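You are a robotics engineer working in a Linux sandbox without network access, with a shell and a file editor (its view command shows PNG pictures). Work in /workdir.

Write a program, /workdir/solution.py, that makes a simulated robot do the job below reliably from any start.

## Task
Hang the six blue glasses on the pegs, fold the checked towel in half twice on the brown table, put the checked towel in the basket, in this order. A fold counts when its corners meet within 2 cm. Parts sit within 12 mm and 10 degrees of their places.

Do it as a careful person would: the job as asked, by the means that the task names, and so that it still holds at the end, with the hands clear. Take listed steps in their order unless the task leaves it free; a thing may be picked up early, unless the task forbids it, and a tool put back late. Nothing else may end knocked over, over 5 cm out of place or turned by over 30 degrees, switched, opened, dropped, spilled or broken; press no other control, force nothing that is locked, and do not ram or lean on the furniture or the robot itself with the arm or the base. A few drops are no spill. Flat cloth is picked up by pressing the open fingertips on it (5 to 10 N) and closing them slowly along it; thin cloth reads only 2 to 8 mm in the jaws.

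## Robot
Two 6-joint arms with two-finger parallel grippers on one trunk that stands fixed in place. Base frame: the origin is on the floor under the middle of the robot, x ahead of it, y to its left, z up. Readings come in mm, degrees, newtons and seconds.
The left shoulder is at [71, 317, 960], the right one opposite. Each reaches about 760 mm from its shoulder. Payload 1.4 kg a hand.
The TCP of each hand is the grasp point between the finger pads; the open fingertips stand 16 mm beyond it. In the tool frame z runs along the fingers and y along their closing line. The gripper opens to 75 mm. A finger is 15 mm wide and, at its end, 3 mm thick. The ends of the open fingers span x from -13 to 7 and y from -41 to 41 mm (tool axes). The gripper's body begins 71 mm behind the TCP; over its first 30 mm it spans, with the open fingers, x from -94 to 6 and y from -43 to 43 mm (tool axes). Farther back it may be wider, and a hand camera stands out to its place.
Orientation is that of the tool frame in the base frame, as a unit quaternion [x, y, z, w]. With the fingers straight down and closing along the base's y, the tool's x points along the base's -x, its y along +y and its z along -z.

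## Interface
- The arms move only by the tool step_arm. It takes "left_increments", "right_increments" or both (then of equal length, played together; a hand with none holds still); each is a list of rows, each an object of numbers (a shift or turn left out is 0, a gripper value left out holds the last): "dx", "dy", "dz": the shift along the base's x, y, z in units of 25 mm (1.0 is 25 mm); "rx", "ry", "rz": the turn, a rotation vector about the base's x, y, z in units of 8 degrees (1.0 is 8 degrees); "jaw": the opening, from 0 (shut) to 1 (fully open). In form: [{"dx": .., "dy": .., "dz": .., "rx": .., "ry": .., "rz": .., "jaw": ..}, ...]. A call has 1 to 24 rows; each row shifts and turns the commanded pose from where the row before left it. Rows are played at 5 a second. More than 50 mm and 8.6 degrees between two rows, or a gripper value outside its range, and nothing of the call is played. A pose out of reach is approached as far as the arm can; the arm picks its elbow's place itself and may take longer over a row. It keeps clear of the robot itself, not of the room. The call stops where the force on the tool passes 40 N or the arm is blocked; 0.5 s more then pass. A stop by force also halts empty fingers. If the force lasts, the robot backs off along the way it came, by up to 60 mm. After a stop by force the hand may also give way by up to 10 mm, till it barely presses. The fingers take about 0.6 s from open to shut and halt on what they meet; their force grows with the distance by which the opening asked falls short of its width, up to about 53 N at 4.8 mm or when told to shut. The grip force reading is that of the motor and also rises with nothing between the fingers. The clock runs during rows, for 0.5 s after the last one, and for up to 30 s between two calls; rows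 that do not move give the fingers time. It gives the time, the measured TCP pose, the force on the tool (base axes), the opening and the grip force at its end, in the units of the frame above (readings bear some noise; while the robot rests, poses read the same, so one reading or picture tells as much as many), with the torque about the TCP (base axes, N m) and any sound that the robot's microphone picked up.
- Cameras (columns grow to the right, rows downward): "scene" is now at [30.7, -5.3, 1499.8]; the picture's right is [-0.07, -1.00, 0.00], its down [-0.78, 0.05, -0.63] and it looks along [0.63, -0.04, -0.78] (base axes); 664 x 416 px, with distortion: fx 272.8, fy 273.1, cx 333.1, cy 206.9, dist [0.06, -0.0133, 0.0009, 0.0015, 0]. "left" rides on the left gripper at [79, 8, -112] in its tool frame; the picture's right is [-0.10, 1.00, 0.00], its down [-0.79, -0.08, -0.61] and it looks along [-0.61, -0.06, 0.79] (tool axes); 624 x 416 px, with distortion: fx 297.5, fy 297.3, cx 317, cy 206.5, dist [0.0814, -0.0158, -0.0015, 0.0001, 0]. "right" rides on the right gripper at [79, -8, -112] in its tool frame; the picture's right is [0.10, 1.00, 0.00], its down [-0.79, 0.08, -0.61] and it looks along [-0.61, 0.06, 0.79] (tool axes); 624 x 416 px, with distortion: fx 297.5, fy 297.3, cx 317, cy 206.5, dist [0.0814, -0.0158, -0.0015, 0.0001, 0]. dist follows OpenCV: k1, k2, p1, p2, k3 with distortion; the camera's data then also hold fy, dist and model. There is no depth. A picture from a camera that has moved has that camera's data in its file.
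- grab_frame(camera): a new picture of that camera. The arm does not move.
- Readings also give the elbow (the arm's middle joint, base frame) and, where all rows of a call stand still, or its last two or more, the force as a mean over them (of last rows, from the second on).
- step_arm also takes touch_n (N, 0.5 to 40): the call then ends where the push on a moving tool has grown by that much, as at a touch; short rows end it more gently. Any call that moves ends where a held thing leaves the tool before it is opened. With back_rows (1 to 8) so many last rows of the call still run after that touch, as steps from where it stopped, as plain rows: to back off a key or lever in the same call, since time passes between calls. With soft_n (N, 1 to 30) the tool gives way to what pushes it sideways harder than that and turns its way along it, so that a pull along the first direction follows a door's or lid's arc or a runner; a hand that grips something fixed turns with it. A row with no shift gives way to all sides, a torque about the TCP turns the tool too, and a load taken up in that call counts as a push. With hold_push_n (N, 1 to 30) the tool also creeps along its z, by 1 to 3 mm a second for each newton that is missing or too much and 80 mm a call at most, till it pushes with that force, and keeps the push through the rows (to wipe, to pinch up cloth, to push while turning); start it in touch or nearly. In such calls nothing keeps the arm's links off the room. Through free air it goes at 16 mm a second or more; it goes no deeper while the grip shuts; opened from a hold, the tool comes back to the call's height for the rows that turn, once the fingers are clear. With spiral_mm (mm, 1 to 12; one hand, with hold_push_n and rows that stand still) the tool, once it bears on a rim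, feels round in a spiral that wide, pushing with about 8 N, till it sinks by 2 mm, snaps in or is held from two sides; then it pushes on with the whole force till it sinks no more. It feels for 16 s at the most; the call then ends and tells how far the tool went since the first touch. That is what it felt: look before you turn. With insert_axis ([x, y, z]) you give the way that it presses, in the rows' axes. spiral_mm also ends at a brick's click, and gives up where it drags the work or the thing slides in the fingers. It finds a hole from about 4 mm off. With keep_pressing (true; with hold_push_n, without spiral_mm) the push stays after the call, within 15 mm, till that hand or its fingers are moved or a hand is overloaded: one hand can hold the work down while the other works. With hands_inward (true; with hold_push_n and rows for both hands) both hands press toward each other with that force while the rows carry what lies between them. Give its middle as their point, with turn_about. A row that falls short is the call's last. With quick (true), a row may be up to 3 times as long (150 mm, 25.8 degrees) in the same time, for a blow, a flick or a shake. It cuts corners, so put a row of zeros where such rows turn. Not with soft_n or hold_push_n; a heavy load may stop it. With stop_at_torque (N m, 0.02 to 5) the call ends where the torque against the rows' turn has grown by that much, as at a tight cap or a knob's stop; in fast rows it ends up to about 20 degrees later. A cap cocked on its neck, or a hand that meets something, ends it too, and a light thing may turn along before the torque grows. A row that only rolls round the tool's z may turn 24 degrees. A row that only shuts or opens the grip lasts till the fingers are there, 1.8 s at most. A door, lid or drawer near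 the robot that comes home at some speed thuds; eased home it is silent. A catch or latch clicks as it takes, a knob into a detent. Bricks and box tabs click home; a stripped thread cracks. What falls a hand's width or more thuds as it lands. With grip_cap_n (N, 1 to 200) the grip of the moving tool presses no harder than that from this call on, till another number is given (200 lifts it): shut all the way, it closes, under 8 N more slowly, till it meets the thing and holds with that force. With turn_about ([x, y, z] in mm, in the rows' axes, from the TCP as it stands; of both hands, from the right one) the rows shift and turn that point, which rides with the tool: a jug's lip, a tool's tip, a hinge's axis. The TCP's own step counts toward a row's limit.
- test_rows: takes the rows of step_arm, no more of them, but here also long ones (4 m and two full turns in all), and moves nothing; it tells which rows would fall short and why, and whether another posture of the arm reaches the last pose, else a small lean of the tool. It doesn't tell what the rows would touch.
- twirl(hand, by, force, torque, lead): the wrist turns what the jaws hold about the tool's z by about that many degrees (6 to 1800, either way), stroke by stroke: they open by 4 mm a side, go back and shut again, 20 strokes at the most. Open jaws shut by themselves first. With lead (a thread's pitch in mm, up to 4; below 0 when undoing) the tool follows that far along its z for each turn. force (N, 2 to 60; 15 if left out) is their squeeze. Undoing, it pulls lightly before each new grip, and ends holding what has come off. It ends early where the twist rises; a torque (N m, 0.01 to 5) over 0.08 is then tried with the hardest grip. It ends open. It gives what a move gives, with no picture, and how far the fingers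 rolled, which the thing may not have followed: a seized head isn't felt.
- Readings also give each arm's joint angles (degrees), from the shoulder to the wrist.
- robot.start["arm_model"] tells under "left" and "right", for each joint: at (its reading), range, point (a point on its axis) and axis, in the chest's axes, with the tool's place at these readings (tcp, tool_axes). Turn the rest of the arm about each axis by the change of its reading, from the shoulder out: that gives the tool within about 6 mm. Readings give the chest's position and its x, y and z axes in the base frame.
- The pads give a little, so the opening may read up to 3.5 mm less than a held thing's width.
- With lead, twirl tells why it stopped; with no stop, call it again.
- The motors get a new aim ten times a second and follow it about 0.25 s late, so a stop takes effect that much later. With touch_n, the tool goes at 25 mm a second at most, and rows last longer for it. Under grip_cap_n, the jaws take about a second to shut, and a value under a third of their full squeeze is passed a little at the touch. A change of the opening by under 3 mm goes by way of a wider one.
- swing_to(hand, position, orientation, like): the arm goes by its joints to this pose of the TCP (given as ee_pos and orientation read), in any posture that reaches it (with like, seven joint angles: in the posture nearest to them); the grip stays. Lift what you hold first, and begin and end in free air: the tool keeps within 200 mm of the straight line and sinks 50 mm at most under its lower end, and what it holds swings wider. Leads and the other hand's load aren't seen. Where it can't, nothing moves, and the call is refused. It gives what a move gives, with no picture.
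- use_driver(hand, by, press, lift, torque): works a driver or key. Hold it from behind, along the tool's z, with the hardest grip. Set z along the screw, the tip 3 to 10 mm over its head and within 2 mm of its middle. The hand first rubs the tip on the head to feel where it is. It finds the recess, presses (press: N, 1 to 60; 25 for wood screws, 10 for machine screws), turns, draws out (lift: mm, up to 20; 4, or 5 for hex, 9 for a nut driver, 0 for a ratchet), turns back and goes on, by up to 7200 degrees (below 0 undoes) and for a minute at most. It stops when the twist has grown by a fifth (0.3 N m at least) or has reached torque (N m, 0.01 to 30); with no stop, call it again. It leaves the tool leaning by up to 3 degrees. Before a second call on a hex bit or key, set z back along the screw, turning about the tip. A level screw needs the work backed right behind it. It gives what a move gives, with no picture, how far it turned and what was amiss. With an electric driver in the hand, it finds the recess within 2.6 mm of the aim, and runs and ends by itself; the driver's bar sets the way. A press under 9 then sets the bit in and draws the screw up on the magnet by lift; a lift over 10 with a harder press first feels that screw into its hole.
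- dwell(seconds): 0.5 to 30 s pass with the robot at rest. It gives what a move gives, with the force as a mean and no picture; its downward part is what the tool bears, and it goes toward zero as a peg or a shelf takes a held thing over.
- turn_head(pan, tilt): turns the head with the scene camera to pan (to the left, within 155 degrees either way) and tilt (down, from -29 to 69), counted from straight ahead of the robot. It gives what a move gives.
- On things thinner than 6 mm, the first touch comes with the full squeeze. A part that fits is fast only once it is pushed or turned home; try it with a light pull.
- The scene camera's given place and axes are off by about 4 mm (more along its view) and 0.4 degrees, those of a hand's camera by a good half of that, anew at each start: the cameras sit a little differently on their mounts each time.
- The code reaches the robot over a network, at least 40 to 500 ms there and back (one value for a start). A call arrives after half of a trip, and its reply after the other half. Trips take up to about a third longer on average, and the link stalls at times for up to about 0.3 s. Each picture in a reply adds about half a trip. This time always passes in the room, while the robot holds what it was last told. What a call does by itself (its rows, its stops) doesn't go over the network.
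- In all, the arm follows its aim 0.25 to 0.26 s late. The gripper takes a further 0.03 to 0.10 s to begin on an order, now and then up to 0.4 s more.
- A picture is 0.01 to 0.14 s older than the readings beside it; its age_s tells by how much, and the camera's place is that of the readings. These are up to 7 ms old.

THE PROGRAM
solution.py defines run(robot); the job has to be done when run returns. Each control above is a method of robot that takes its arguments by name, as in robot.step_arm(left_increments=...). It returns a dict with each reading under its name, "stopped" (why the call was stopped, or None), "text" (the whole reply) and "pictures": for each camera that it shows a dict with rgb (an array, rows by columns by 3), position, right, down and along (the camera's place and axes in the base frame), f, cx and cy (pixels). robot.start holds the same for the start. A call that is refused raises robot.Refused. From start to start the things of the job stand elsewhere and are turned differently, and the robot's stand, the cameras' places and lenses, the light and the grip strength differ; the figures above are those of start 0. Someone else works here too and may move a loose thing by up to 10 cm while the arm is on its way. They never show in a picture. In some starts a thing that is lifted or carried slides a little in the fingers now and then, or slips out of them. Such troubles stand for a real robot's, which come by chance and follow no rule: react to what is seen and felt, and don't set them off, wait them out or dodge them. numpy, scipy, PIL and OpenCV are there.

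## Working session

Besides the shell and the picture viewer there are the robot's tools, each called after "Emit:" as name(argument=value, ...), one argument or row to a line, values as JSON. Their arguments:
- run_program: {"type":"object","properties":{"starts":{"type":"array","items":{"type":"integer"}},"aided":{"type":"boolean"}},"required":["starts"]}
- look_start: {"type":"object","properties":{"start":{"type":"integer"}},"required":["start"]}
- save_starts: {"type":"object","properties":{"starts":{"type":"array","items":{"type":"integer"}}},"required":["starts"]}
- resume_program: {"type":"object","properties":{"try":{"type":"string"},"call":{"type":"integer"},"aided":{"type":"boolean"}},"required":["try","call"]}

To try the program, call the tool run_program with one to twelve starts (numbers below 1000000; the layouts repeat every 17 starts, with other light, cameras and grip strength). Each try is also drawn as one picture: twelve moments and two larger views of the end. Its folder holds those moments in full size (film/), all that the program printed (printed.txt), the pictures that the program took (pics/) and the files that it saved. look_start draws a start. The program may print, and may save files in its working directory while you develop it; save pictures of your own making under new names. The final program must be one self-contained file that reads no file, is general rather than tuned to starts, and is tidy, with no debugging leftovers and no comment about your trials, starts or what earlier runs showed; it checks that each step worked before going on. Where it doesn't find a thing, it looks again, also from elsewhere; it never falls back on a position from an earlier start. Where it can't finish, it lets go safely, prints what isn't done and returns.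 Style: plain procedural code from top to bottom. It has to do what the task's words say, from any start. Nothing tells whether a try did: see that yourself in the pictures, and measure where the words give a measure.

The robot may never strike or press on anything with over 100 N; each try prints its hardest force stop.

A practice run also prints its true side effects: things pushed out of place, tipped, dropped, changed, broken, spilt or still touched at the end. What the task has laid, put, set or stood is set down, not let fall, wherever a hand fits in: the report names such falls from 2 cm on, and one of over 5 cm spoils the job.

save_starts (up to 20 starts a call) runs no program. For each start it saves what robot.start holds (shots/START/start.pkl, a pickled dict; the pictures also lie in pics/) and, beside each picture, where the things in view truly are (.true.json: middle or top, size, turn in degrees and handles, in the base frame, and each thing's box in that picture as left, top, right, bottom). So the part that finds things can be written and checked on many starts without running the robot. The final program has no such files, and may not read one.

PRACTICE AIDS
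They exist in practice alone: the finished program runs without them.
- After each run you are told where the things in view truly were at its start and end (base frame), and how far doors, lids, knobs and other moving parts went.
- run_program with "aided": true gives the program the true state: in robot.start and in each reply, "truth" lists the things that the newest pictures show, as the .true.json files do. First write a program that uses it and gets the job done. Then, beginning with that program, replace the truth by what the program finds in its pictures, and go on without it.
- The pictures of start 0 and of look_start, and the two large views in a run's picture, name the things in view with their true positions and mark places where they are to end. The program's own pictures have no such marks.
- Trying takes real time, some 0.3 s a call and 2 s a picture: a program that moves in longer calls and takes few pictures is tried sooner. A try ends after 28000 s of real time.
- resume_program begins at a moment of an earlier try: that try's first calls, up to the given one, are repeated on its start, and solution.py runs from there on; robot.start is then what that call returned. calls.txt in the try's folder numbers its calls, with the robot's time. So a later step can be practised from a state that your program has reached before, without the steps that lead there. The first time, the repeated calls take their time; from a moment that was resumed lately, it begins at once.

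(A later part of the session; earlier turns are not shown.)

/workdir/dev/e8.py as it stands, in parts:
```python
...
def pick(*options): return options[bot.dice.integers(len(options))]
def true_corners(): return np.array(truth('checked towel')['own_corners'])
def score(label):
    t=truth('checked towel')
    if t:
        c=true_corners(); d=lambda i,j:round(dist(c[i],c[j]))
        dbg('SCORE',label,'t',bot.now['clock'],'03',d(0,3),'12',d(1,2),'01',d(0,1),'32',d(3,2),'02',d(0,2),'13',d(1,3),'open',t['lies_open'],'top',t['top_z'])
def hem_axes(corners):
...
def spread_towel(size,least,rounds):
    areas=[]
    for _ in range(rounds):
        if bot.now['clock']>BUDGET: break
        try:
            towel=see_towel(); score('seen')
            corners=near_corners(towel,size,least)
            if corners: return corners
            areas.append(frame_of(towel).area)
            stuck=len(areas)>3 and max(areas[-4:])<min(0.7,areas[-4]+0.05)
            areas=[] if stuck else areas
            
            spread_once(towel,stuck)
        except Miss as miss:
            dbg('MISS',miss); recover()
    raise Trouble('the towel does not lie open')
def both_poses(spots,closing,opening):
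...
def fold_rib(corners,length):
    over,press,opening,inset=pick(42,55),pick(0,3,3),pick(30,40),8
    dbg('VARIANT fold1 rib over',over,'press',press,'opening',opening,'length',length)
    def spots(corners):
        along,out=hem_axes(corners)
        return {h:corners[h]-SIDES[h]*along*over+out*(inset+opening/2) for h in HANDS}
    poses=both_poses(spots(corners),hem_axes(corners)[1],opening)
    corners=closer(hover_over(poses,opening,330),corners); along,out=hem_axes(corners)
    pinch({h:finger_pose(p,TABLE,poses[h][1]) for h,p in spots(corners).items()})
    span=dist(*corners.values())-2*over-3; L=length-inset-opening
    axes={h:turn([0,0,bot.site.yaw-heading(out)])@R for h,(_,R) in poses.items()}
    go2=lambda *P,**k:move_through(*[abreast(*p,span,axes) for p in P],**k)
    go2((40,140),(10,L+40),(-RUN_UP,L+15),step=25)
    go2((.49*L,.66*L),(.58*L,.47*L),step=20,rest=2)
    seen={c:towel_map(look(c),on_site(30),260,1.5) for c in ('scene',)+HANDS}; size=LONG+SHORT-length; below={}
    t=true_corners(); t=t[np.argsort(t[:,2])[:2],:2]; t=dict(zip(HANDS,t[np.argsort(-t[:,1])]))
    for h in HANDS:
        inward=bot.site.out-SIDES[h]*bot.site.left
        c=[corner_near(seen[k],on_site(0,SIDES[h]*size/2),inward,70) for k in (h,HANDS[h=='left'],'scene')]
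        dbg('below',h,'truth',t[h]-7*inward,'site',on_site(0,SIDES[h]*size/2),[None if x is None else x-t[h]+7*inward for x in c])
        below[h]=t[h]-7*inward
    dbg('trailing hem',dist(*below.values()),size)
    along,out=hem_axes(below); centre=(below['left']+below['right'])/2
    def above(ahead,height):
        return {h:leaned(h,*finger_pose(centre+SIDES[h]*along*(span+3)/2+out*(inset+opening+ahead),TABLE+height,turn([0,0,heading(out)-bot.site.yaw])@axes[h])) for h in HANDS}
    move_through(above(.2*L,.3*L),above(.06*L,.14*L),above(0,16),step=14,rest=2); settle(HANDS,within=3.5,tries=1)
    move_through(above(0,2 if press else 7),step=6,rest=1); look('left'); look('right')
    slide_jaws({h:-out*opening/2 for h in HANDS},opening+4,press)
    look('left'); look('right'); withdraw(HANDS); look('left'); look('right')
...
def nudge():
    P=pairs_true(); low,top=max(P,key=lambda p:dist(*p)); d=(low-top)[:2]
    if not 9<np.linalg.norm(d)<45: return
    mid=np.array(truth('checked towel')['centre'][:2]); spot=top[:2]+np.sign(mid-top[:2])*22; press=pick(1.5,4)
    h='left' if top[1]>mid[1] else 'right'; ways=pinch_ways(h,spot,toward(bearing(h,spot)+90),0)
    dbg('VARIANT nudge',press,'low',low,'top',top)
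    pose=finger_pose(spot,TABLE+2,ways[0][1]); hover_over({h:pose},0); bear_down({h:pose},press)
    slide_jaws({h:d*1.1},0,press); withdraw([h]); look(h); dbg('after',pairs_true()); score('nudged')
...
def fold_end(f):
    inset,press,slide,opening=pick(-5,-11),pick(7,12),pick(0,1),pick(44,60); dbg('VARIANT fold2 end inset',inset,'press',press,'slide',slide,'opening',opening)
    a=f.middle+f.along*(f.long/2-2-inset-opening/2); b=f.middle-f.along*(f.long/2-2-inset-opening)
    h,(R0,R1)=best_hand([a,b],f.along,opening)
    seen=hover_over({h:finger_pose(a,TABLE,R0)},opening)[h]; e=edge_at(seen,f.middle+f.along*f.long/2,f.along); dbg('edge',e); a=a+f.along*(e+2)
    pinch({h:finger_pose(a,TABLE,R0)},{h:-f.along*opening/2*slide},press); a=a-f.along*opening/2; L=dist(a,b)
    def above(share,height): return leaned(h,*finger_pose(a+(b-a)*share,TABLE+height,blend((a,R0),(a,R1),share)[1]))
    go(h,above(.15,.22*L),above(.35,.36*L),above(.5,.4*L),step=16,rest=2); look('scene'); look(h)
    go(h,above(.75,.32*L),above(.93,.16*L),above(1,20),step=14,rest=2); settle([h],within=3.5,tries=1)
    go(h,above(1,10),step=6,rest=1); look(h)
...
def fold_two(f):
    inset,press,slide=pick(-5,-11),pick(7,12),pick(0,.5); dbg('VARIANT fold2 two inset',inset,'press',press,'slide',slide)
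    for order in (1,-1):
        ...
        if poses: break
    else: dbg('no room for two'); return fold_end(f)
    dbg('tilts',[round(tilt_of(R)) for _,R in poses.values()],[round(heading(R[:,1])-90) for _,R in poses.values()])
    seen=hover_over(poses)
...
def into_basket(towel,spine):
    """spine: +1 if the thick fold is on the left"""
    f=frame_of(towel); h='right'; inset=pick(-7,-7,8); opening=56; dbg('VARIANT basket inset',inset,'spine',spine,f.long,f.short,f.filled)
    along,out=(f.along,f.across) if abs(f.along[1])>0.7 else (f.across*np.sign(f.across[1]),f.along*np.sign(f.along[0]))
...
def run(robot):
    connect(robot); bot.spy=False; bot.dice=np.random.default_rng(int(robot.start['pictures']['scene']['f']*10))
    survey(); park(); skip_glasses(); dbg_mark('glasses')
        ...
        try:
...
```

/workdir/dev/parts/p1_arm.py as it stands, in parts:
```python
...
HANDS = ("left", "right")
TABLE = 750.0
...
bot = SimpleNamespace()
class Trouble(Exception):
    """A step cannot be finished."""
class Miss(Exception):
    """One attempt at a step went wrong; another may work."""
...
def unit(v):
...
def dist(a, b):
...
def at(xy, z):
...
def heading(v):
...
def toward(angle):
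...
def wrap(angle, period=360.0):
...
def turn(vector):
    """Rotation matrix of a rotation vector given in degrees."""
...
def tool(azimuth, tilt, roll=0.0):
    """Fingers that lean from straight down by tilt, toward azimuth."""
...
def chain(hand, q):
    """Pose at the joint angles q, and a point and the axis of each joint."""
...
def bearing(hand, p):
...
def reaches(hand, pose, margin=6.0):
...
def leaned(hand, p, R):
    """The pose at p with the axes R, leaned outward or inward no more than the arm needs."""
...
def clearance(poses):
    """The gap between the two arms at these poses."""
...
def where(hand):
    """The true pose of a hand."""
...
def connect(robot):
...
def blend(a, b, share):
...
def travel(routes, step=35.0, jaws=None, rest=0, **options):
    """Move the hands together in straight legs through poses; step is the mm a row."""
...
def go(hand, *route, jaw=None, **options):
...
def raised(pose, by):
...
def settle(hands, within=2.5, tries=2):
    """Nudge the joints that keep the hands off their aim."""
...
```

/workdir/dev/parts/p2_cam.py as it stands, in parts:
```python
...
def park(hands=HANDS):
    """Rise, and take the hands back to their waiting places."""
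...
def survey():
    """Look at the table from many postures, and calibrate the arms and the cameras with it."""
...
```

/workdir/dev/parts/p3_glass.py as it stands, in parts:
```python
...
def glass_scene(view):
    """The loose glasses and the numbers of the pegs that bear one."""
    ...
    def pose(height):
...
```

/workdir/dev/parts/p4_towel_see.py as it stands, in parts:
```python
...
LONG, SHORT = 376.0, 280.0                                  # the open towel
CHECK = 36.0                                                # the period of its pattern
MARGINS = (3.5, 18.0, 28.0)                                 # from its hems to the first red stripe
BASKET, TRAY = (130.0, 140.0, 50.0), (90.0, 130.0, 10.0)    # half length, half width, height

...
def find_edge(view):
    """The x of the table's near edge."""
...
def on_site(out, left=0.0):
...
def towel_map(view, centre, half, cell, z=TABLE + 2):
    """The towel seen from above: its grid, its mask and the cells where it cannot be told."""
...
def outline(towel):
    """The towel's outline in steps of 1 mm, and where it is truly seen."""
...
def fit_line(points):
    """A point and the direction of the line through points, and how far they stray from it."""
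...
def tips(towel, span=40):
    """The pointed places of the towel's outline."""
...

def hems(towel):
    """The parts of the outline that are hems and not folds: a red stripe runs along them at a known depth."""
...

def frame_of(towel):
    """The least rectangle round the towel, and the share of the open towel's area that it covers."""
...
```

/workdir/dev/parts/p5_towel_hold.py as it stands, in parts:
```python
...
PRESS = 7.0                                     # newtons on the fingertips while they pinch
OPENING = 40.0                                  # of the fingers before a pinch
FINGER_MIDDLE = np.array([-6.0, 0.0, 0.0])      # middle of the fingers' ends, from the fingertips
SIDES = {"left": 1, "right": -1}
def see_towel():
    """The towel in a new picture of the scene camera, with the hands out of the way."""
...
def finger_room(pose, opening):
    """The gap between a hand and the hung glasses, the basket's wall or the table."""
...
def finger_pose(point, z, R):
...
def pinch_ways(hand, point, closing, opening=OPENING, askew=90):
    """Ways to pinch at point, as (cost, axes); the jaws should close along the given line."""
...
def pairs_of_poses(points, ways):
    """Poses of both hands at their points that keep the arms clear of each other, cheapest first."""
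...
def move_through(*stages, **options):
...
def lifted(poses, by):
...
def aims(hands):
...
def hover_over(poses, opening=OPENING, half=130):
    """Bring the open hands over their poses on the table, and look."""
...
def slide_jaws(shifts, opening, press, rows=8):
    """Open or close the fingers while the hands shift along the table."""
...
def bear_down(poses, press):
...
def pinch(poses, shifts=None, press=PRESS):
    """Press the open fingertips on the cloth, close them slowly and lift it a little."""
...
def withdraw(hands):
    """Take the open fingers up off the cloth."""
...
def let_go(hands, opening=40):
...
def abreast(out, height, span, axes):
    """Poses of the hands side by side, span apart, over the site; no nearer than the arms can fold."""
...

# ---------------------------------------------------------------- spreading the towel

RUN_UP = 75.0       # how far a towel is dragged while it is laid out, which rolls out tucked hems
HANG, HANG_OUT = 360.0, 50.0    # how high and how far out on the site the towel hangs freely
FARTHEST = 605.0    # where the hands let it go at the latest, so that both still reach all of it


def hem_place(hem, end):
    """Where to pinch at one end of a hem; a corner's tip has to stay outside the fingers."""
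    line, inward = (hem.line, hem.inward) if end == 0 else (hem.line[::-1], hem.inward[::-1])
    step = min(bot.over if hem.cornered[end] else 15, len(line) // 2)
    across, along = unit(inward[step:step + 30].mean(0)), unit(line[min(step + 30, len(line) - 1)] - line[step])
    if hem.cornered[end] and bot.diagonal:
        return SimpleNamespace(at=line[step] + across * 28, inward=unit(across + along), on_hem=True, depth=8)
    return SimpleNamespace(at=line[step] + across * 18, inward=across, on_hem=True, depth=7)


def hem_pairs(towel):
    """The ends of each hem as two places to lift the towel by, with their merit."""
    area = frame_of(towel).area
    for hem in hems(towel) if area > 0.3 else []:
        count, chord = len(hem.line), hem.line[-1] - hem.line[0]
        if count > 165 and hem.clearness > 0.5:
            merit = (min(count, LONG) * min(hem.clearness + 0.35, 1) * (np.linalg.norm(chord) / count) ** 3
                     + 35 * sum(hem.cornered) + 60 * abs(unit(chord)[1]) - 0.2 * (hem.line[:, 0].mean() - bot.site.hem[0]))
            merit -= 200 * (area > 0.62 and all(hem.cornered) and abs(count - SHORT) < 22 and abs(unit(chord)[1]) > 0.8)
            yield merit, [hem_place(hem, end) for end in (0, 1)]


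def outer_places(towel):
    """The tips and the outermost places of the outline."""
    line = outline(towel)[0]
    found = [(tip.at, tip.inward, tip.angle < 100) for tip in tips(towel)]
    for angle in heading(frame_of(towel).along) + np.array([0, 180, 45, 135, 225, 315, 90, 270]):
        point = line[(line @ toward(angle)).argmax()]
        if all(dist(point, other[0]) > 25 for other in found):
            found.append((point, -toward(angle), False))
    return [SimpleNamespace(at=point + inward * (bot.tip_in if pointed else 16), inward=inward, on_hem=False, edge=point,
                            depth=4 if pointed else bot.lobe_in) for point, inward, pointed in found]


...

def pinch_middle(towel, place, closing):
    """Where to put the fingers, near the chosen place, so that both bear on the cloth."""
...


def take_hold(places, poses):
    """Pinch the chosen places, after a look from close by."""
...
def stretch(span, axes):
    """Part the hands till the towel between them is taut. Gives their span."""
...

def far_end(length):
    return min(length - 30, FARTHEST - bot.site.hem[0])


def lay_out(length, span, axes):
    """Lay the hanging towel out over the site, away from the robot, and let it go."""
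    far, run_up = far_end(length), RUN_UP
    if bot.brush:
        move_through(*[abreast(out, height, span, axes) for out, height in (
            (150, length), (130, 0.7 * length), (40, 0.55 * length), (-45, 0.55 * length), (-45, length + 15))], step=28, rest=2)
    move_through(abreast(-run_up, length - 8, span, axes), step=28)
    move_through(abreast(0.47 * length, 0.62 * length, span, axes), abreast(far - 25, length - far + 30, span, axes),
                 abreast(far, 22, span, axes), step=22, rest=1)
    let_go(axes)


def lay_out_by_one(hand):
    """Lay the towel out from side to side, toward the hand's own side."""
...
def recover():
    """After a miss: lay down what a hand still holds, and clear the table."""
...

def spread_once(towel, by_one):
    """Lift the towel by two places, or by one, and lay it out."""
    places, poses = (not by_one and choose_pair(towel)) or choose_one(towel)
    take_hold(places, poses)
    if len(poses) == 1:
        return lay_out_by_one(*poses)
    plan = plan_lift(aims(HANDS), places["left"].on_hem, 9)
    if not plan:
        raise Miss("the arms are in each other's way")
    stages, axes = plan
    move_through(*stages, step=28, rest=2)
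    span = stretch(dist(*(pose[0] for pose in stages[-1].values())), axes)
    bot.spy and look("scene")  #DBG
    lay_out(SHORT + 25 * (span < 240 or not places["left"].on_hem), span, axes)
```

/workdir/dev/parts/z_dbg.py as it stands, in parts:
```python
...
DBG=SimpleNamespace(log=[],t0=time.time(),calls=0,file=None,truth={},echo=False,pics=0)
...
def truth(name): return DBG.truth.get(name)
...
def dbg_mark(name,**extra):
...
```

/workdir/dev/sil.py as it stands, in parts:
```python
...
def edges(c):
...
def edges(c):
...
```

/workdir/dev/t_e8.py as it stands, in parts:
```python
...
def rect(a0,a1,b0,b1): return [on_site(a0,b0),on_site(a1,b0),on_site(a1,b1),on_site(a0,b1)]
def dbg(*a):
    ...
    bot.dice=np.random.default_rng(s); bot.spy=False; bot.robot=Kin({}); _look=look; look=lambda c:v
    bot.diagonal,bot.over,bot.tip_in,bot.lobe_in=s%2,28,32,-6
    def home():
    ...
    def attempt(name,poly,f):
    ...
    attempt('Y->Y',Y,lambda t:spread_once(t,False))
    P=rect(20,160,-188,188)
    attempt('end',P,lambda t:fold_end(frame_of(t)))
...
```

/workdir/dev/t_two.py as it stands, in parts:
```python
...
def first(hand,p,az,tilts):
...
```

View /workdir/dev/m1.png

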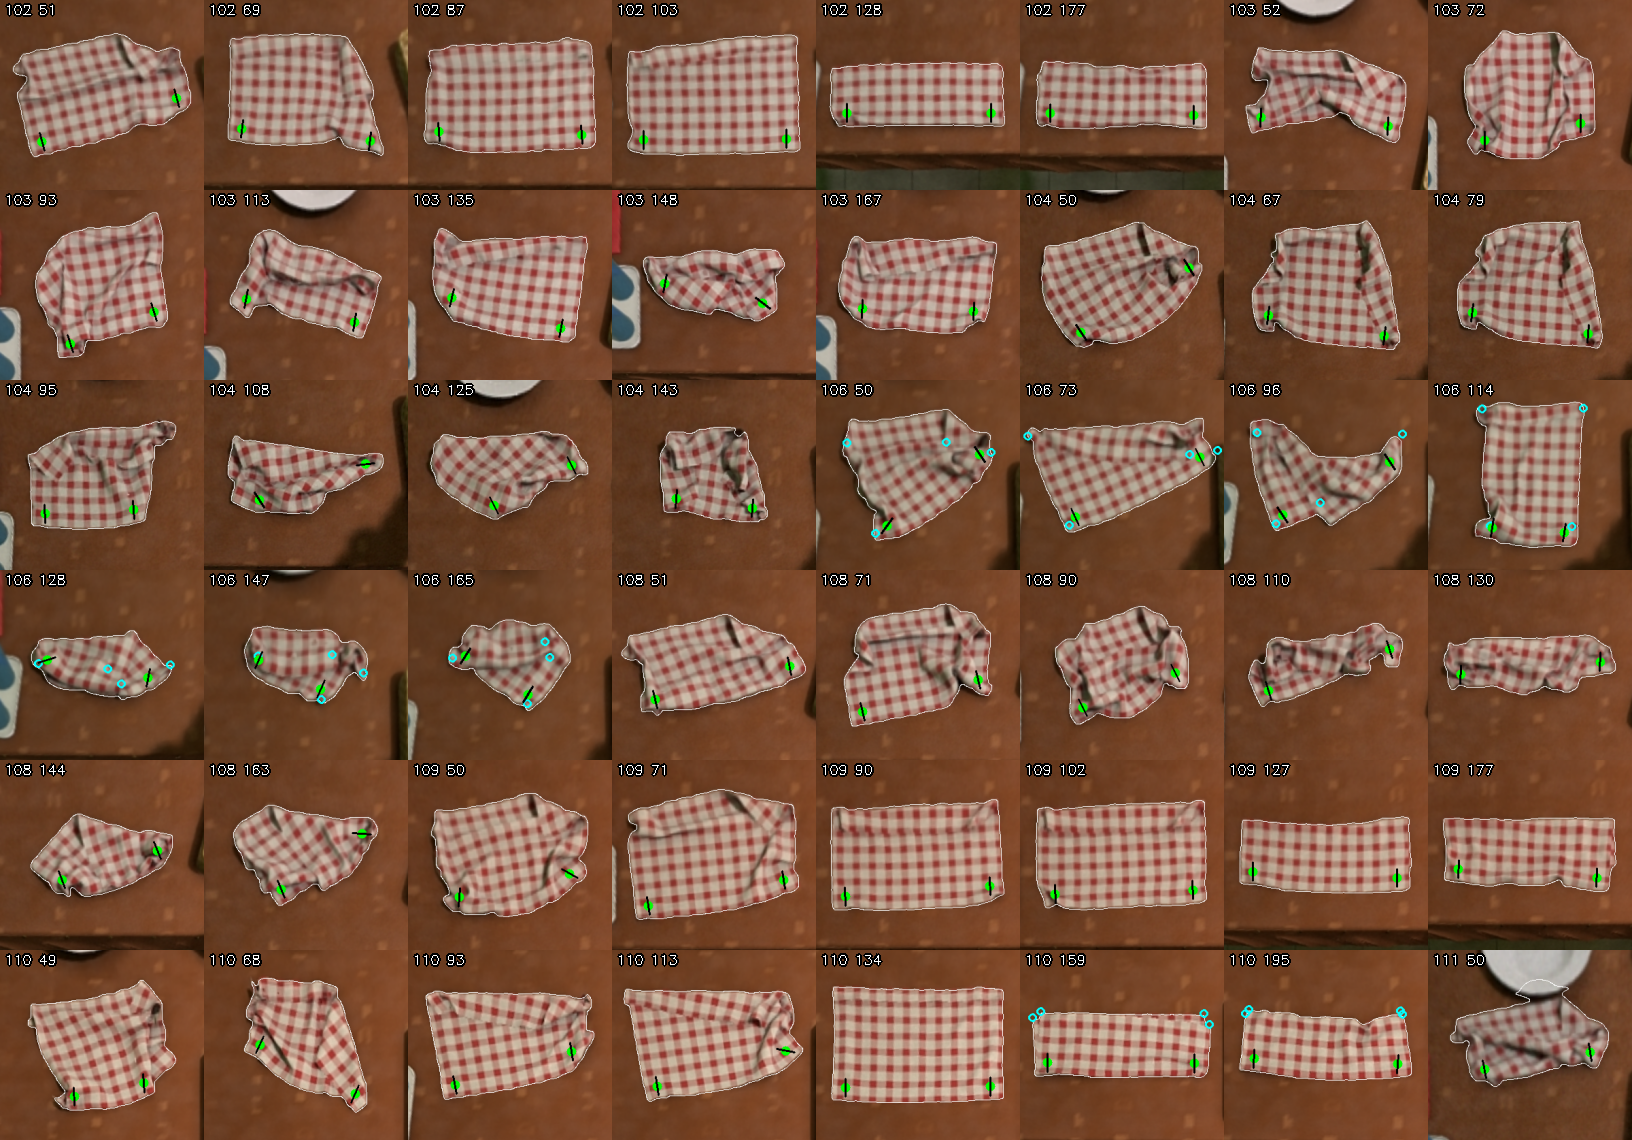

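```bash
cd /workdir/dev; cp -r parts parts_013; python3 - <<'EOF'
p='parts/p4_towel_see.py'; s=open(p).read()
i=s.index('def hems(towel)'); j=s.index('def frame_of')
s=s[:i]+s[j:]
s=s.replace('''MARGINS = (3.5, 18.0, 28.0)                                 # from its hems to the first red stripe
''','')
open(p,'w').write(s)
p='parts/p5_towel_hold.py'; s=open(p).read()
i=s.index('# ---------------------------------------------------------------- spreading the towel')
s=s[:i]+'''# ---------------------------------------------------------------- spreading the towel

RUN_UP = 75.0                   # how far a towel is dragged while it is laid out, which rolls out tucked hems
HANG, HANG_OUT = 360.0, 50.0    # how high and how far out on the site the towel hangs freely


def place_near(towel, point, across):
    """Where to pinch near a point of the outline; the fingers close across the edge, or along a narrow tip."""
    near = towel.mask & (np.linalg.norm(towel.grid - point, axis=2) < 55)
    inward = unit(towel.grid[near].mean(0) - point)
    angle = 360 * near.sum() * towel.cell ** 2 / (np.pi * 55 ** 2)
    return SimpleNamespace(at=point + inward * np.interp(angle, (90, 150), (40, 28)), depth=7, on_hem=True,
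                           inward=across if angle > 70 and inward @ across > 0.5 else inward)


def edge_pairs(towel):
    """The ends of the towel's straightest edges. The edge that trailed when it was laid is a hem, and comes first."""
    frame, line = frame_of(towel), outline(towel)[0]
    lengthwise = abs(frame.along @ bot.site.out) > 0.85 and frame.long > 315 and frame.filled > 0.83
    angles = np.arange(-180, 180, 3)
    depths = toward(bot.site.yaw + angles).T @ line.T
    merits = np.exp((depths.min(1)[:, None] - depths) / 25).sum(1)
    merits *= np.maximum(1 - ((np.abs(angles) - 90 * lengthwise) / 100) ** 2, 0.1)
    best = np.flatnonzero(merits == ndi.maximum_filter1d(merits, 17, mode="wrap"))
    smooth = line[[all(dist(point, hold) > bot.keep_off for hold in bot.bunched) for point in line]]
    for angle in angles[best[np.argsort(-merits[best])]]:
        across, along = toward(bot.site.yaw + angle), toward(bot.site.yaw + angle + 90)
        for points in (smooth, line) if len(smooth) else (line,):
            a, b = (points[(points @ (side * along - across)).argmax()] for side in (1, -1))
            if dist(a, b) > 185:
                yield [place_near(towel, point, across) for point in (a, b)]
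                break


def outer_places(towel):
    """The tips and the outermost places of the outline."""
    line = outline(towel)[0]
    found = [(tip.at, tip.inward, tip.angle < 100) for tip in tips(towel)]
    for angle in heading(frame_of(towel).along) + np.array([0, 180, 45, 135, 225, 315, 90, 270]):
        point = line[(line @ toward(angle)).argmax()]
        if all(dist(point, other[0]) > 25 for other in found):
            found.append((point, -toward(angle), False))
    return [SimpleNamespace(at=point + inward * (36 if pointed else 16), inward=inward, on_hem=False, edge=point,
                            depth=4 if pointed else -2) for point, inward, pointed in found]


def outer_pairs(towel):
    pairs = [pair for pair in itertools.combinations(outer_places(towel), 2) if dist(pair[0].at, pair[1].at) > 120]
    return sorted(pairs, key=lambda pair: -dist(pair[0].edge, pair[1].edge))[:5]


def pinch_shifts(places, poses):
    """How the hands shift while they pinch a hem, so that the part of it between them stays put."""
    shifts = {}
    for hand, (_, R) in poses.items():
        closing, toward_other = unit(R[:2, 1]), unit(sum(place.at - places[hand].at for place in places.values()))
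        shifts[hand] = closing * (closing @ toward_other) * OPENING / 2 * places[hand].on_hem
    return shifts


def plan_lift(poses, on_hem):
    """Stages that take both hands from the table to hang side by side, and the axes they carry with."""
    def feasible(stage):
        return clearance(stage) > 18 and all(reaches(hand, pose) and finger_room(pose, 0) > 6 for hand, pose in stage.items())

    a, b = (poses[hand][0] for hand in HANDS)
    span, swing = max(dist(a, b) - 8, 0 if on_hem else 185), wrap(bot.site.yaw + 90 - heading(a - b))
    start, end = (a + b) / 2, at(on_site(HANG_OUT), TABLE + HANG)
    twists = {hand: np.clip(bearing(hand, p) + wrap(heading(R[:, 1]) - 90 - bearing(hand, p)) + swing - bot.site.yaw, -90, 90)
              for hand, (p, R) in poses.items()}
    for kept, lean in itertools.product((1, 0.5, 0), (0, 14, 28)):
        axes = {hand: turn(at(bot.site.out, 0) * -SIDES[hand] * lean) @ tool(bot.site.yaw + twists[hand] * kept, 0)
                for hand in HANDS}
        if not all(feasible(abreast(*place, span, axes)) for place in ((-RUN_UP, SHORT), (SHORT - 30, 25))):
            continue
        for rises in ((0.12, 0.35, 0.6, 0.8, 1), (0.07, 0.1, 0.2, 0.5, 1)):
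            stages = []
            for share, rise in zip((0, 0.25, 0.5, 0.75, 1), rises):
                middle = start + (end - start) * (share, share, rise)
                half = at(toward(heading(a - b) + swing * share), 0) * span / 2
                stages.append({hand: leaned(hand, middle + SIDES[hand] * half, blend(poses[hand], (end, axes[hand]), share)[1])
                               for hand in HANDS})
            if all(map(feasible, stages)):
                dbg("lift: span", span, "swing", swing, "twists", np.round(list(twists.values())), "kept", kept, "lean", lean)  #DBG
                return stages, axes
    return None


def choose_pair(towel):
    """Two places to lift the towel by, the hands' poses there and the way up; None if no pair will do."""
    pairs = list(edge_pairs(towel))[:4] if frame_of(towel).area > 0.3 else []
    for _, pair in enumerate(pairs + outer_pairs(towel)):
        pair = sorted(pair, key=lambda place: -place.at[1])
        for places in [pair, pair[::-1]] if pair[0].at[1] - pair[1].at[1] < 90 else [pair]:
            places = dict(zip(HANDS, places))
            ways = {hand: pinch_ways(hand, place.at, place.inward)[:18] for hand, place in places.items()}
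            for poses in itertools.islice(pairs_of_poses({hand: place.at for hand, place in places.items()}, ways), 4):
                shifts = pinch_shifts(places, poses)
                shut = {hand: (p + at(shifts[hand], 0), R) for hand, (p, R) in poses.items()}
                plan = clearance(shut) > 16 and plan_lift(shut, pair[0].on_hem)
                if plan:
                    dbg("chosen", _)  #DBG
                    return places, poses, plan
    return None


def choose_one(towel):
    """One place to lift the towel by, and the pose of a hand there."""
    for place in bot.dice.permutation(outer_places(towel)):
        for hand in HANDS if place.at[1] > 0 else HANDS[::-1]:
            for _, R in pinch_ways(hand, place.at, place.inward):
                return {hand: place}, {hand: finger_pose(place.at, TABLE, R)}, None
    raise Trouble("the towel is out of reach")


'''+s[s.index('def pinch_middle'):s.index('def far_end')]+'''def lay_out(length, span, axes):
    """Lay the hanging towel out over the site, away from the robot, and let it go."""
    far = length - 30
    move_through(abreast(-RUN_UP, length - 8, span, axes), step=28)
    move_through(abreast(0.47 * length, 0.62 * length, span, axes), abreast(far - 25, 60, span, axes),
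                 abreast(far, 22, span, axes), step=22, rest=1)
    bot.bunched = [p[:2] for p, _ in aims(axes).values()]
    let_go(axes)


'''+s[s.index('def lay_out_by_one'):s.index('def spread_once')]+'''def spread_once(towel, by_one):
    """Lift the towel by two places, or by one, and lay it out."""
    places, poses, plan = (not by_one and choose_pair(towel)) or choose_one(towel)
    take_hold(places, poses)
    bot.bunched = []
    if not plan:
        return lay_out_by_one(*poses)
    stages, axes = plan
    move_through(*stages, step=28, rest=2)
    span = stretch(dist(*(pose[0] for pose in stages[-1].values())), axes)
    bot.spy and look("scene")  #DBG
    lay_out(SHORT + 30 * (span < 240 or not places["left"].on_hem), span, axes)
'''
open(p,'w').write(s)
EOF
cat > e10.py <<'EOF'

# ---- fold experiments
def pick(*options): return options[bot.dice.integers(len(options))]
def true_corners(): return np.array(truth('checked towel')['own_corners'])
def tilt_of(R): return np.degrees(np.arccos(min(1,-R[2,2])))
def score(label):
    t=truth('checked towel')
    if t:
        c=true_corners(); d=lambda i,j:round(dist(c[i],c[j]))
        dbg('SCORE',label,'t',bot.now['clock'],'03',d(0,3),'12',d(1,2),'01',d(0,1),'32',d(3,2),'02',d(0,2),'13',d(1,3),'open',t['lies_open'],'top',t['top_z'])
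def edge_line(towel,point,outward,half,within=25):
    """The straight piece of outline near point that faces outward."""
    line,seen=outline(towel); side=np.array([outward[1],-outward[0]]); loc=(line-point)@np.c_[side,outward]
    pts=line[(np.abs(loc[:,0])<half)&(np.abs(loc[:,1])<within)&seen]
    if len(pts)<half*.6: raise Miss('an edge of the towel is not to be seen')
    return fit_line(pts[np.argsort(pts@side)])
def crossing(a,b): return a[0]+a[1]*np.linalg.solve(np.c_[a[1],-b[1]],b[0]-a[0])[0]
def hem_axes(corners):
    along=unit(corners['left']-corners['right']); return along,np.array([along[1],-along[0]])
def near_corners(towel):
    f=frame_of(towel); dbg('frame',f.long,f.short,'area',f.area,'filled',f.filled,heading(f.across))
    if f.area<0.7 or abs(f.long-LONG-5)>25 or f.across[0]<0.9: return None
    line=outline(towel)[0]; out={}
    try:
        near=edge_line(towel,f.middle-f.across*f.short/2,-f.across,140,45)
        for h in HANDS:
            side=edge_line(towel,f.middle-f.across*(f.short/2-110)+f.along*SIDES[h]*f.long/2,f.along*SIDES[h],70,45)
            c=crossing(near,side); ear=np.linalg.norm(line-c,axis=1).min(); skew=np.degrees(np.arcsin(near[1]@side[1]))
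            dbg('corner',h,c,'ear',ear,'skew',skew,'stray',near[2],side[2])
            if ear<14 and abs(skew)<9 and max(near[2],side[2])<3: out[h]=c
    except Miss: return None
    if len(out)==2 and abs(dist(*out.values())-LONG)<16: return out
def spread_towel(rounds):
    for k in range(rounds):
        try:
            towel=see_towel(); score('seen')
            corners=near_corners(towel)
            if corners: return corners
            spread_once(towel,False)
        except Miss as miss:
            dbg('MISS',miss); recover()
    raise Trouble('the towel does not lie open')
def both_poses(spots,closing,opening,askew=0):
    poses=next(pairs_of_poses(spots,{h:pinch_ways(h,spots[h],closing,opening,askew) for h in HANDS}),None)
    if not poses: raise Miss('no room')
    dbg('tilts',[round(tilt_of(R)) for _,R in poses.values()],[round(heading(R[:,1])-90) for _,R in poses.values()])
    return poses
def fold_middles(corners):
    opening,bias=pick(30,40),pick(0,8); dbg('VARIANT fold1',opening,'bias',bias)
    along,out=hem_axes(corners); depth=20
    spots={h:corners[h]+out*SHORT/2-SIDES[h]*along*depth for h in HANDS}
    poses=both_poses(spots,out,opening,15); seen=hover_over(poses,opening,240)
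    for h in HANDS:
        inward=-SIDES[h]*along
        near=edge_line(seen[h],corners[h]+inward*70,-out,45); side=edge_line(seen[h],corners[h]+out*100,-inward,75)
        c=crossing(near,side); dbg('close',h,c-corners[h],'truth',min((t[:2]-c for t in true_corners()),key=np.linalg.norm) if truth('checked towel') else None)
        spots[h]=c+side[1]*np.sign(side[1]@out)*(SHORT/2-bias)+inward*(depth-3)
    pinch({h:finger_pose(spots[h],TABLE,poses[h][1]) for h in HANDS})
    span=dist(*spots.values())-4; L=(SHORT-opening)/2
    axes={h:turn([0,0,bot.site.yaw-heading(out)])@R for h,(_,R) in poses.items()}
    go2=lambda *P,**k:move_through(*[abreast(*p,span,axes) for p in P],**k)
    move_through(lifted(aims(HANDS),50),abreast(SHORT/2,L+45,span,axes),step=20,rest=1)
    go2((170,L+15),(130,.55*L),(10,.55*L),(-10,L+30),(-30,L+15),step=20,rest=2)
    go2((70,.62*L),(150,32),(170,12),step=14,rest=2)
    let_go(HANDS,30)
def pairs_true(f):
    """for each hand: (bottom, top) corner"""
    c=true_corners(); P=sorted(([0,3],[1,2]),key=lambda p:-c[p[0],1])
    return {h:sorted((c[i] for i in p),key=lambda q:bot.lower@[int(np.allclose(q,x)) for x in c]) for h,p in zip(HANDS,P)}
def strip_views(f):
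    poses={h:leaned(h,at(f.middle+SIDES[h]*f.along*150+f.across*10,TABLE+110),tool(heading(f.across),0)) for h in HANDS}
    travel({h:[leaned(h,at(p,max(890,p[2])),R),(p,R)] if bot.arm[h].aim[0][2]>880 else [(p,R)] for h,(p,R) in poses.items()},step=44,jaws={h:0 for h in HANDS},rest=2)
    return {h:towel_map(look(h),poses[h][0][:2],200,1.0) for h in HANDS}
def nudge(f):
    P=pairs_true(f); D={h:(P[h][0]-P[h][1])[:2] for h in HANDS}; dbg('offsets',D)
    if not 7<max(map(np.linalg.norm,D.values()))<60: return False
    press,gain=pick(2,4),1.1; spots={}; shifts={}
    for h in HANDS:
        back=30 if D[h]@f.across<4 else 85
        spots[h]=P[h][1][:2]+f.across*back-SIDES[h]*f.along*28
        shifts[h]=gain*((D[h]@f.across)*f.across+(sum(D.values())@f.along/2)*f.along*(1-back/200))
    dbg('VARIANT nudge',press,shifts)
    poses=both_poses(spots,f.along,0,45); poses={h:raised(p,2) for h,p in poses.items()}
    move_through(lifted(poses,70),step=40); bear_down(poses,press); a={h:where(h)[0] for h in HANDS}
    slide_jaws(shifts,0,press); dbg('moved',{h:where(h)[0]-a[h] for h in HANDS}); withdraw(HANDS)
    return True
def end_of(towel,point,outward,size):
    """The middle of the end of a strip near point, and the way it faces."""
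    side=np.array([outward[1],-outward[0]]); end=edge_line(towel,point,outward,size/2-20,50)
    sides=[edge_line(towel,point-outward*50+k*side*size/2,k*side,32,45) for k in (-1,1)]
    c=[crossing(end,s) for s in sides]; way=unit(sum(s[1]*np.sign(s[1]@outward) for s in sides))
    dbg('end',np.mean(c,0)-point,'width',dist(*c),'turn',heading(way)-heading(outward),'stray',end[2],[round(s[2],1) for s in sides])
    return np.mean(c,0),way
def scoop(h,point,outward,size,opening,press=PRESS):
    ways=pinch_ways(h,point-outward*(opening/2-8),outward,opening,0); R=ways[0][1]; dbg('scoop tilt',tilt_of(R),'az',heading(R[:,1])-90)
    seen=hover_over({h:finger_pose(point-outward*(opening/2-8),TABLE,R)},opening,200)[h]
    point,way=end_of(seen,point,outward,size)
    pinch({h:finger_pose(point-outward*(opening/2-8),TABLE,R)},{h:-outward*opening/2},press)
    p,R1=where(h); grip=(p+R1@FINGER_MIDDLE)[:2]-point; dbg('grip',grip@np.c_[outward,[outward[1],-outward[0]]])
    return R
def unscoop(h,outward,opening,press):
    slide_jaws({h:outward*opening/2},opening,press); bot.spy and look(h); withdraw([h]); bot.spy and look(h)
def fold_end(f,how):
    opening=pick(36,46); hold=opening-8
    can=lambda h:pinch_ways(h,f.middle+SIDES[h]*f.along*(f.long/2-opening/2+6),f.along,opening,0)
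    order=HANDS[::-1] if how=='hang' or f.middle[1]<0 else HANDS
    h=next((h for h in order if can(h)),None)
    if h is None: raise Miss('no hand')
    outward=SIDES[h]*f.along; press=pick(0,0,2); dbg('VARIANT fold2',how,h,opening,'press',press)
    E=f.middle+outward*(f.long/2-3); R=scoop(h,E,outward,140,opening); L=LONG-hold
    def above(s,height,R1=None): return leaned(h,*finger_pose(E-outward*s,TABLE+height,R if R1 is None else R1))
    if how=='hang':
        go(h,above(70,100),above(130,250),above(130,L+25),above(10,L+20),step=24,rest=3); look('scene')
        go(h,above(100,.8*L),above(220,190),above(285,130),above(235,150),step=18,rest=2); look('scene')
        E,way=end_of(towel_map(look(h),E-outward*80,220,1.0),E-outward*35,outward,140)
        R=turn([0,0,heading(way)-heading(outward)])@R; outward=way
        go(h,above(150,135),above(85,85),above(hold+8,40),above(hold,22),step=14,rest=2); settle([h],within=3,tries=1)
        go(h,above(hold,8 if not press else 3),step=6,rest=1); look(h); unscoop(h,outward,opening,press)
    else:
        go(h,above(80,70),above(140,120),above(190,135),step=16,rest=2); look('scene')
        try: E2,way=end_of(towel_map(look(h),E-outward*280,220,1.0),E-outward*LONG,-outward,140)
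        except Miss: E2,way=E-outward*LONG,-outward
        E=E2-way*LONG; outward=-way; far=LONG-hold
        go(h,above(250,115),above(far-35,60),above(far,22),step=14,rest=2); settle([h],within=3,tries=1); dbg('tilt',tilt_of(bot.arm[h].aim[1]))
        go(h,above(far,9),step=6,rest=1); look(h); unscoop(h,way,opening,0)
def lay_sideways(poses,f,L):
    def above(left,height):
        return {h:leaned(h,at(p[:2]+f.along*left,TABLE+height),R) for h,(p,R) in poses.items()}
    move_through(above(0,L*.6),above(15,L+35),above(L/2+45,L+15),step=20,rest=1); look('scene')
    move_through(above(-10,.62*L),above(-L/2,38),above(-L/2-20,14),step=14,rest=2)
    for h in poses: look(h)
def fold_two(f):
    opening=36; dbg('VARIANT fold2 two')
    for order in (1,-1):
        way={h:f.across*SIDES[h]*order for h in HANDS}
        spots={h:f.middle+way[h]*(70+8-opening/2) for h in HANDS}
        W={h:pinch_ways(h,spots[h],f.across,opening,30) for h in HANDS}
        poses=next((P for P in pairs_of_poses(spots,W) if all(clearance({h:leaned(h,at(p[:2]+f.along*l-way[h]*opening/2,TABLE+z),R) for h,(p,R) in P.items()})>12 for l,z in((135,190),(0,210),(-10,110),(-110,14),(-110,104)))),None)
        if poses: break
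    else: dbg('no room for two'); return fold_end(f,pick('hang','over'))
    dbg('tilts',[round(tilt_of(R)) for _,R in poses.values()],[round(heading(R[:,1])-90) for _,R in poses.values()])
    seen=hover_over(poses,opening)
    for h in HANDS:
        e=edge_line(seen[h],f.middle+way[h]*70,way[h],50)[0]; poses[h]=finger_pose(spots[h]+way[h]*((e-f.middle)@way[h]-70),TABLE,poses[h][1])
    pinch(poses,{h:-way[h]*opening/2 for h in HANDS})
    lay_sideways(aims(HANDS),f,f.long/2-8); slide_jaws({h:way[h]*opening/2 for h in HANDS},opening,0); withdraw(HANDS); look('left')
def into_basket(towel):
    f=frame_of(towel); h='right'; opening=pick(44,56); hold=opening-8; dbg('VARIANT basket',opening,f.long,f.short,f.filled)
    along,out=(f.along,f.across) if abs(f.along[1])>0.7 else (f.across*np.sign(f.across[1]),f.along*np.sign(f.along[0]))
    half=np.abs((f.corners-f.middle)@np.c_[along,out]).max(0)
    if not pinch_ways(h,f.middle-along*(half[0]-opening/2+5),along,opening,0): raise Miss('no way')
    R=scoop(h,f.middle-along*(half[0]-3),-along,140,opening); L=188-hold
    yaw=-90+wrap(bot.basket[2],90); way=toward(yaw); R1=turn([0,0,yaw-heading(-along)])@R
    end=bot.basket[:2]+way*(100-hold)
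    def above(back,height): return leaned(h,*finger_pose(end-way*back,TABLE+height,R1))
    p=bot.arm[h].aim[0]
    go(h,leaned(h,at(p[:2]+along*30,TABLE+90),R),leaned(h,at(p[:2]+along*70,TABLE+L+85),R),above(L,L+85),step=20,rest=2); look('scene')
    go(h,above(L+15,L+22),above(.45*L,.66*L),above(15,42),above(0,16),step=14,rest=2); look(h)
    unscoop(h,way,opening,0)
def skip_glasses():
    bot.stands=[]; v=look('scene'); loose,_=glass_scene(v); P=np.array(loose)[:,:2]; _,d,_=fit_line(P)
    bot.edge,bot.tray=find_edge(v),np.r_[P.mean(0),wrap(heading(d)-90,180)]; dbg('tray',bot.tray); bot.tray_seen=bot.tray[:2]
    seen=bot.stands[-1]; azimuth=bearing('left',seen)
    go('left',leaned('left',at(seen[:2]-135*toward(azimuth),905),tool(azimuth,28)),step=44,rest=2); look('left')
def after_open(corners):
    c=true_corners(); bot.lower=(c[:,0]<np.median(c[:,0]))*1.0
    fold_middles(corners)
    towel=see_towel(); score('fold1'); f=frame_of(towel); dbg('strip',f.long,f.short,f.filled)
    if f.short>185: return
    for _ in range(2):
        strip_views(f)
        if not nudge(f): break
    strip_views(f); dbg('offsets',{h:(p[0]-p[1])[:2] for h,p in pairs_true(f).items()})
    towel=see_towel(); score('nudged'); f=frame_of(towel); dbg_mark('folded'); after_fold(f)
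def after_fold(f):
    how=pick('hang','hang','over','two')
    fold_two(f) if how=='two' else fold_end(f,how)
    towel=see_towel(); score('fold2'); dbg_mark('twice')
    if frame_of(towel).long<240: into_basket(towel); park(); look('scene'); score('basket')
def run(robot):
    connect(robot); bot.spy=False; bot.dice=np.random.default_rng(int(robot.start['pictures']['scene']['f']*10)); bot.bunched=[]
    survey(); park(); skip_glasses(); dbg_mark('glasses')
    bot.keep_off=pick(70,105); dbg('VARIANT',bot.keep_off)
    try:
        corners=spread_towel(7); dbg_mark('open',corners=corners); bot.spy=True
        after_open(corners)
    except Miss as m: dbg('MISS',m); recover()
    except Trouble as t: print(t); see_towel(); score('last')
EOF
python3 - <<'EOF'
s=open('/workdir/dev/t_e8.py').read().replace('e8.py','e10.py').replace("bot.diagonal,bot.over,bot.tip_in,bot.lobe_in=s%2,28,32,-6","bot.bunched=[]; bot.keep_off=100; bot.lower=np.array([1,1,0,0.])")
s=s[:s.index("    P=rect(20,160")]+'''    attempt('fold1',Y,lambda t:fold_middles(near_corners(t)))
    P=rect(40,180,-188,188)
    attempt('over',P,lambda t:fold_end(frame_of(t),'over'))
    attempt('hang',rect(40,180,-155,188),lambda t:fold_end(frame_of(t),'hang'))
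    attempt('two',P,lambda t:fold_two(frame_of(t)))
    def nd(t):
        DBG.truth['checked towel']['own_corners']=[[*on_site(a,b),751] for a,b in((55,180),(30,-190),(40,-188),(40,188))]
        strip_views(frame_of(t)); nudge(frame_of(t))
    attempt('nudge',P,nd)
    attempt('basket',rect(40,180,-150,38),into_basket)
    look=_look; towel_map=real_map
'''
s=s.replace("'no room for two')","'no room for two','scoop tilt','tilt')")
open('/workdir/dev/t_e10.py','w').write(s)
EOF
timeout 550 python3 t_e10.py 55 60 62 2>&1 | grep -v lift: | cut -c1-130 | tail -90
```

```text
  crumple cpu 1.1 robot 44
     chosen 0
  second cpu 1.1 robot 40
     chosen 0
  X->Y cpu 3.0 robot 38
  one cpu 0.4 robot 30
     chosen 0
  Y->Y cpu 0.9 robot 39
     VARIANT fold1 30 bias 8
     tilts [0, 0] [-75, 75]
  fold1 cpu 0.4 robot 33
     VARIANT fold2 over right 36 press 0
     scoop tilt 0.0 az 0.0
     tilt 15.0
  over cpu 0.2 robot 30
     VARIANT fold2 hang right 46 press 0
     scoop tilt 0.0 az 0.0
  hang cpu 0.3 robot 36
     VARIANT fold2 two
     tilts [38, 38] [-105, 75]
  two cpu 0.8 robot 35
     VARIANT nudge 4 {'left': array([-16.5,   4.7]), 'right': array([11. ,  3.2])}
     tilts [0, 0] [0, 0]
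  nudge cpu 0.3 robot 15
     VARIANT basket 44 187.5 139.5 1.0
     scoop tilt 0.0 az 0.0
  basket cpu 0.2 robot 30
== 60
     site 188.0 [320.  70.] 0 -10.3
     chosen 0
  crumple cpu 1.2 robot 43
     chosen 0
  second cpu 1.5 robot 44
     chosen 0
  X->Y cpu 2.3 robot 40
  one cpu 0.6 robot 28
     chosen 0
  Y->Y cpu 1.1 robot 39
     VARIANT fold1 40 bias 8
     tilts [0, 0] [-75, 75]
  fold1 cpu 0.5 robot 33
     VARIANT fold2 over left 46 press 0
     scoop tilt 0.0 az 0.0
     tilt 10.0
     SHORT left [ 424.2 -103.5  771. ] 5.2 [44.2 71.6 35.5 61.2 89.7 44.5]
     SHORT left [ 424.2 -103.5  783. ] 6.1 [44.2 70.3 35.5 62.2 89.6 44.5]
     SHORT left [ 424.2 -103.5  795. ] 7.1 [44.2 68.9 35.5 63.3 89.6 44.6]
  over cpu 0.2 robot 28
     VARIANT fold2 hang right 36 press 2
     scoop tilt 0.0 az 0.0
  hang cpu 0.3 robot 38
     VARIANT fold2 two
     tilts [38, 38] [-75, -255]
  two cpu 1.4 robot 35
     VARIANT nudge 4 {'left': array([-16.5,   4.7]), 'right': array([11. ,  3.2])}
     tilts [0, 0] [0, 0]
  nudge cpu 0.3 robot 15
     VARIANT basket 56 187.5 139.5 1.0
     scoop tilt 0.0 az 0.0
  basket cpu 0.2 robot 30
== 62
     site 221.0 [326.6 160. ] -2 6.6
     chosen 0
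  crumple cpu 1.4 robot 44
     chosen 0
  second cpu 1.4 robot 40
     chosen 0
  X->Y cpu 2.8 robot 42
  one cpu 0.6 robot 27
     chosen 0
  Y->Y cpu 1.0 robot 39
     VARIANT fold1 30 bias 0
     tilts [5, 5] [73, 88]
  fold1 cpu 0.5 robot 34
     VARIANT fold2 over left 46 press 0
     scoop tilt 0.0 az -1.8
     tilt 0.0
  over cpu 0.2 robot 28
     VARIANT fold2 hang right 46 press 0
     scoop tilt 5.0 az -2.0
  hang cpu 0.4 robot 38
     VARIANT fold2 two
     tilts [38, 45] [-77, 88]
  two cpu 1.5 robot 33
     VARIANT nudge 4 {'left': array([-16.3,   5.2]), 'right': array([11.1,  2.8])}
     tilts [0, 5] [-2, -2]
  nudge cpu 0.3 robot 16
     VARIANT basket 56 190.3 141.1 1.0
     scoop tilt 10.0 az -2.3
  basket cpu 0.2 robot 30
```

```bash
cd /workdir/dev; python3 - <<'EOF'
e=open('e10.py').read()
e=e.replace('''    poses=next(pairs_of_poses(spots,{h:pinch_ways(h,spots[h],closing,opening,askew) for h in HANDS}),None)
''','''    poses=next(itertools.chain.from_iterable(pairs_of_poses(spots,{h:pinch_ways(h,spots[h],closing,opening,0) or pinch_ways(h,spots[h],closing,opening,a) for h in HANDS}) for a in (0,askew)),None)
''')
open('e10.py','w').write(e)
EOF
python3 build.py e10.py
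```

```text
(no output)
```

Emit:
run_program(
  starts=[119,120,121,123,125,126,127,130,131,132,133,135],
  aided=true,
)

```text
start 119: the program ran to its end; ended at 184 s after 102 calls; force stops 0; side effects: none; picture: runs/014_start119/film.png
truly, at the start (base frame, mm): 
truly, at the end (base frame, mm): 
CRASH TypeError("'NoneType' object is not subscriptable")

start 120: the program ran to its end; ended at 235 s after 105 calls; force stops 0; side effects: none; picture: runs/014_start120/film.png
truly, at the start (base frame, mm): 
truly, at the end (base frame, mm): 
CRASH TypeError("'NoneType' object is not subscriptable")

start 121: the program ran to its end; ended at 296 s after 156 calls; force stops 0; side effects: none; picture: runs/014_start121/film.png
truly, at the start (base frame, mm): 
truly, at the end (base frame, mm): 
the towel does not lie open

start 123: the program ran to its end; ended at 417 s after 185 calls; force stops 0; side effects: none; picture: runs/014_start123/film.png
truly, at the start (base frame, mm): blue glass middle [458.0, 374.0, 801.0], turned -97.0 degrees; blue glass middle [447.0, 286.0, 801.0], turned -97.0 degrees; blue glass middle [437.0, 199.0, 801.0], turned -97.0 degrees; blue glass middle [368.0, 384.0, 801.0], turned -97.0 degrees; blue glass middle [358.0, 297.0, 801.0], turned -97.0 degrees; blue glass middle [347.0, 210.0, 801.0], turned -97.0 degrees; checked towel middle [471.0, -32.0, 774.0], its own corners [[460.0, -11.0, 751.0], [474.0, -127.0, 763.0], [480.0, -36.0, 813.0], [459.0, 106.0, 751.0]], 21% lying open; towel basket top [440.0, -409.0, 754.0], turned -89.0 degrees; draining tray middle [403.0, 292.0, 755.0], turned -97.0 degrees
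truly, at the end (base frame, mm): blue glass middle [458.0, 374.0, 801.0], turned -97.0 degrees; blue glass middle [447.0, 286.0, 801.0], turned -97.0 degrees; blue glass middle [437.0, 199.0, 801.0], turned -97.0 degrees; blue glass middle [368.0, 384.0, 801.0], turned -97.0 degrees; blue glass middle [358.0, 297.0, 801.0], turned -97.0 degrees; blue glass middle [347.0, 210.0, 801.0], turned -97.0 degrees; checked towel middle [441.0, -26.0, 762.0], its own corners [[482.0, 137.0, 756.0], [392.0, -107.0, 751.0], [369.0, -185.0, 751.0], [463.0, 136.0, 751.0]], 34% lying open; brown table top [646.0, -293.0, 750.0], turned -90.0 degrees; towel basket top [441.0, -409.0, 754.0], turned -89.0 degrees; basket middle [441.0, -409.0, 775.0], turned -89.0 degrees; draining tray middle [403.0, 292.0, 755.0], turned -97.0 degrees; glass stand middle [600.0, 310.0, 787.0], turned -90.0 degrees

start 125: the program ran to its end; ended at 359 s after 165 calls; force stops 0; side effects: none; picture: runs/014_start125/film.png
truly, at the start (base frame, mm): 
truly, at the end (base frame, mm): 
the towel does not lie open

start 126: the program ran to its end; ended at 321 s after 161 calls; force stops 0; side effects: none; picture: runs/014_start126/film.png
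truly, at the start (base frame, mm): 
truly, at the end (base frame, mm): 
the towel does not lie open

start 127: the program ran to its end; ended at 51 s after 51 calls; force stops 0; side effects: none; picture: runs/014_start127/film.png
truly, at the start (base frame, mm): 
truly, at the end (base frame, mm): 
CRASH Trouble('the cameras do not agree on where the table is')

start 130: the program ran to its end; ended at 164 s after 90 calls; force stops 0; side effects: none; picture: runs/014_start130/film.png
truly, at the start (base frame, mm): 
truly, at the end (base frame, mm): 
CRASH TypeError("'NoneType' object is not subscriptable")

start 131: the program ran to its end; ended at 316 s after 161 calls; force stops 0; side effects: none; picture: runs/014_start131/film.png
truly, at the start (base frame, mm): 
truly, at the end (base frame, mm): 
the towel does not lie open

start 132: the program ran to its end; ended at 282 s after 146 calls; force stops 0; side effects: none; picture: runs/014_start132/film.png
truly, at the start (base frame, mm): 
truly, at the end (base frame, mm): blue glass middle [500.0, 398.0, 801.0], turned -90.0 degrees; blue glass middle [500.0, 310.0, 801.0], turned -90.0 degrees; blue glass middle [492.0, 224.0, 801.0], turned -91.0 degrees; blue glass middle [410.0, 398.0, 801.0], turned -90.0 degrees; blue glass middle [410.0, 310.0, 801.0], turned -90.0 degrees; blue glass middle [410.0, 222.0, 801.0], turned -90.0 degrees; checked towel middle [530.0, -29.0, 755.0], its own corners [[393.0, 149.0, 751.0], [458.0, -204.0, 757.0], [584.0, -195.0, 787.0], [593.0, 157.0, 755.0]], 74% lying open; brown table top [695.0, -294.0, 750.0], turned -90.0 degrees; towel basket top [512.0, -413.0, 754.0], turned -77.0 degrees;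 draining tray middle [455.0, 310.0, 755.0], turned -90.0 degrees; basket middle [512.0, -413.0, 775.0], turned -77.0 degrees
the towel does not lie open

start 133: the program ran to its end; ended at 235 s after 129 calls; force stops 0; side effects: none; picture: runs/014_start133/film.png
truly, at the start (base frame, mm): 
truly, at the end (base frame, mm): 
the towel does not lie open

start 135: the program ran to its end; ended at 302 s after 154 calls; force stops 0; side effects: none; picture: runs/014_start135/film.png
truly, at the start (base frame, mm): 
truly, at the end (base frame, mm): 
the towel does not lie open
```

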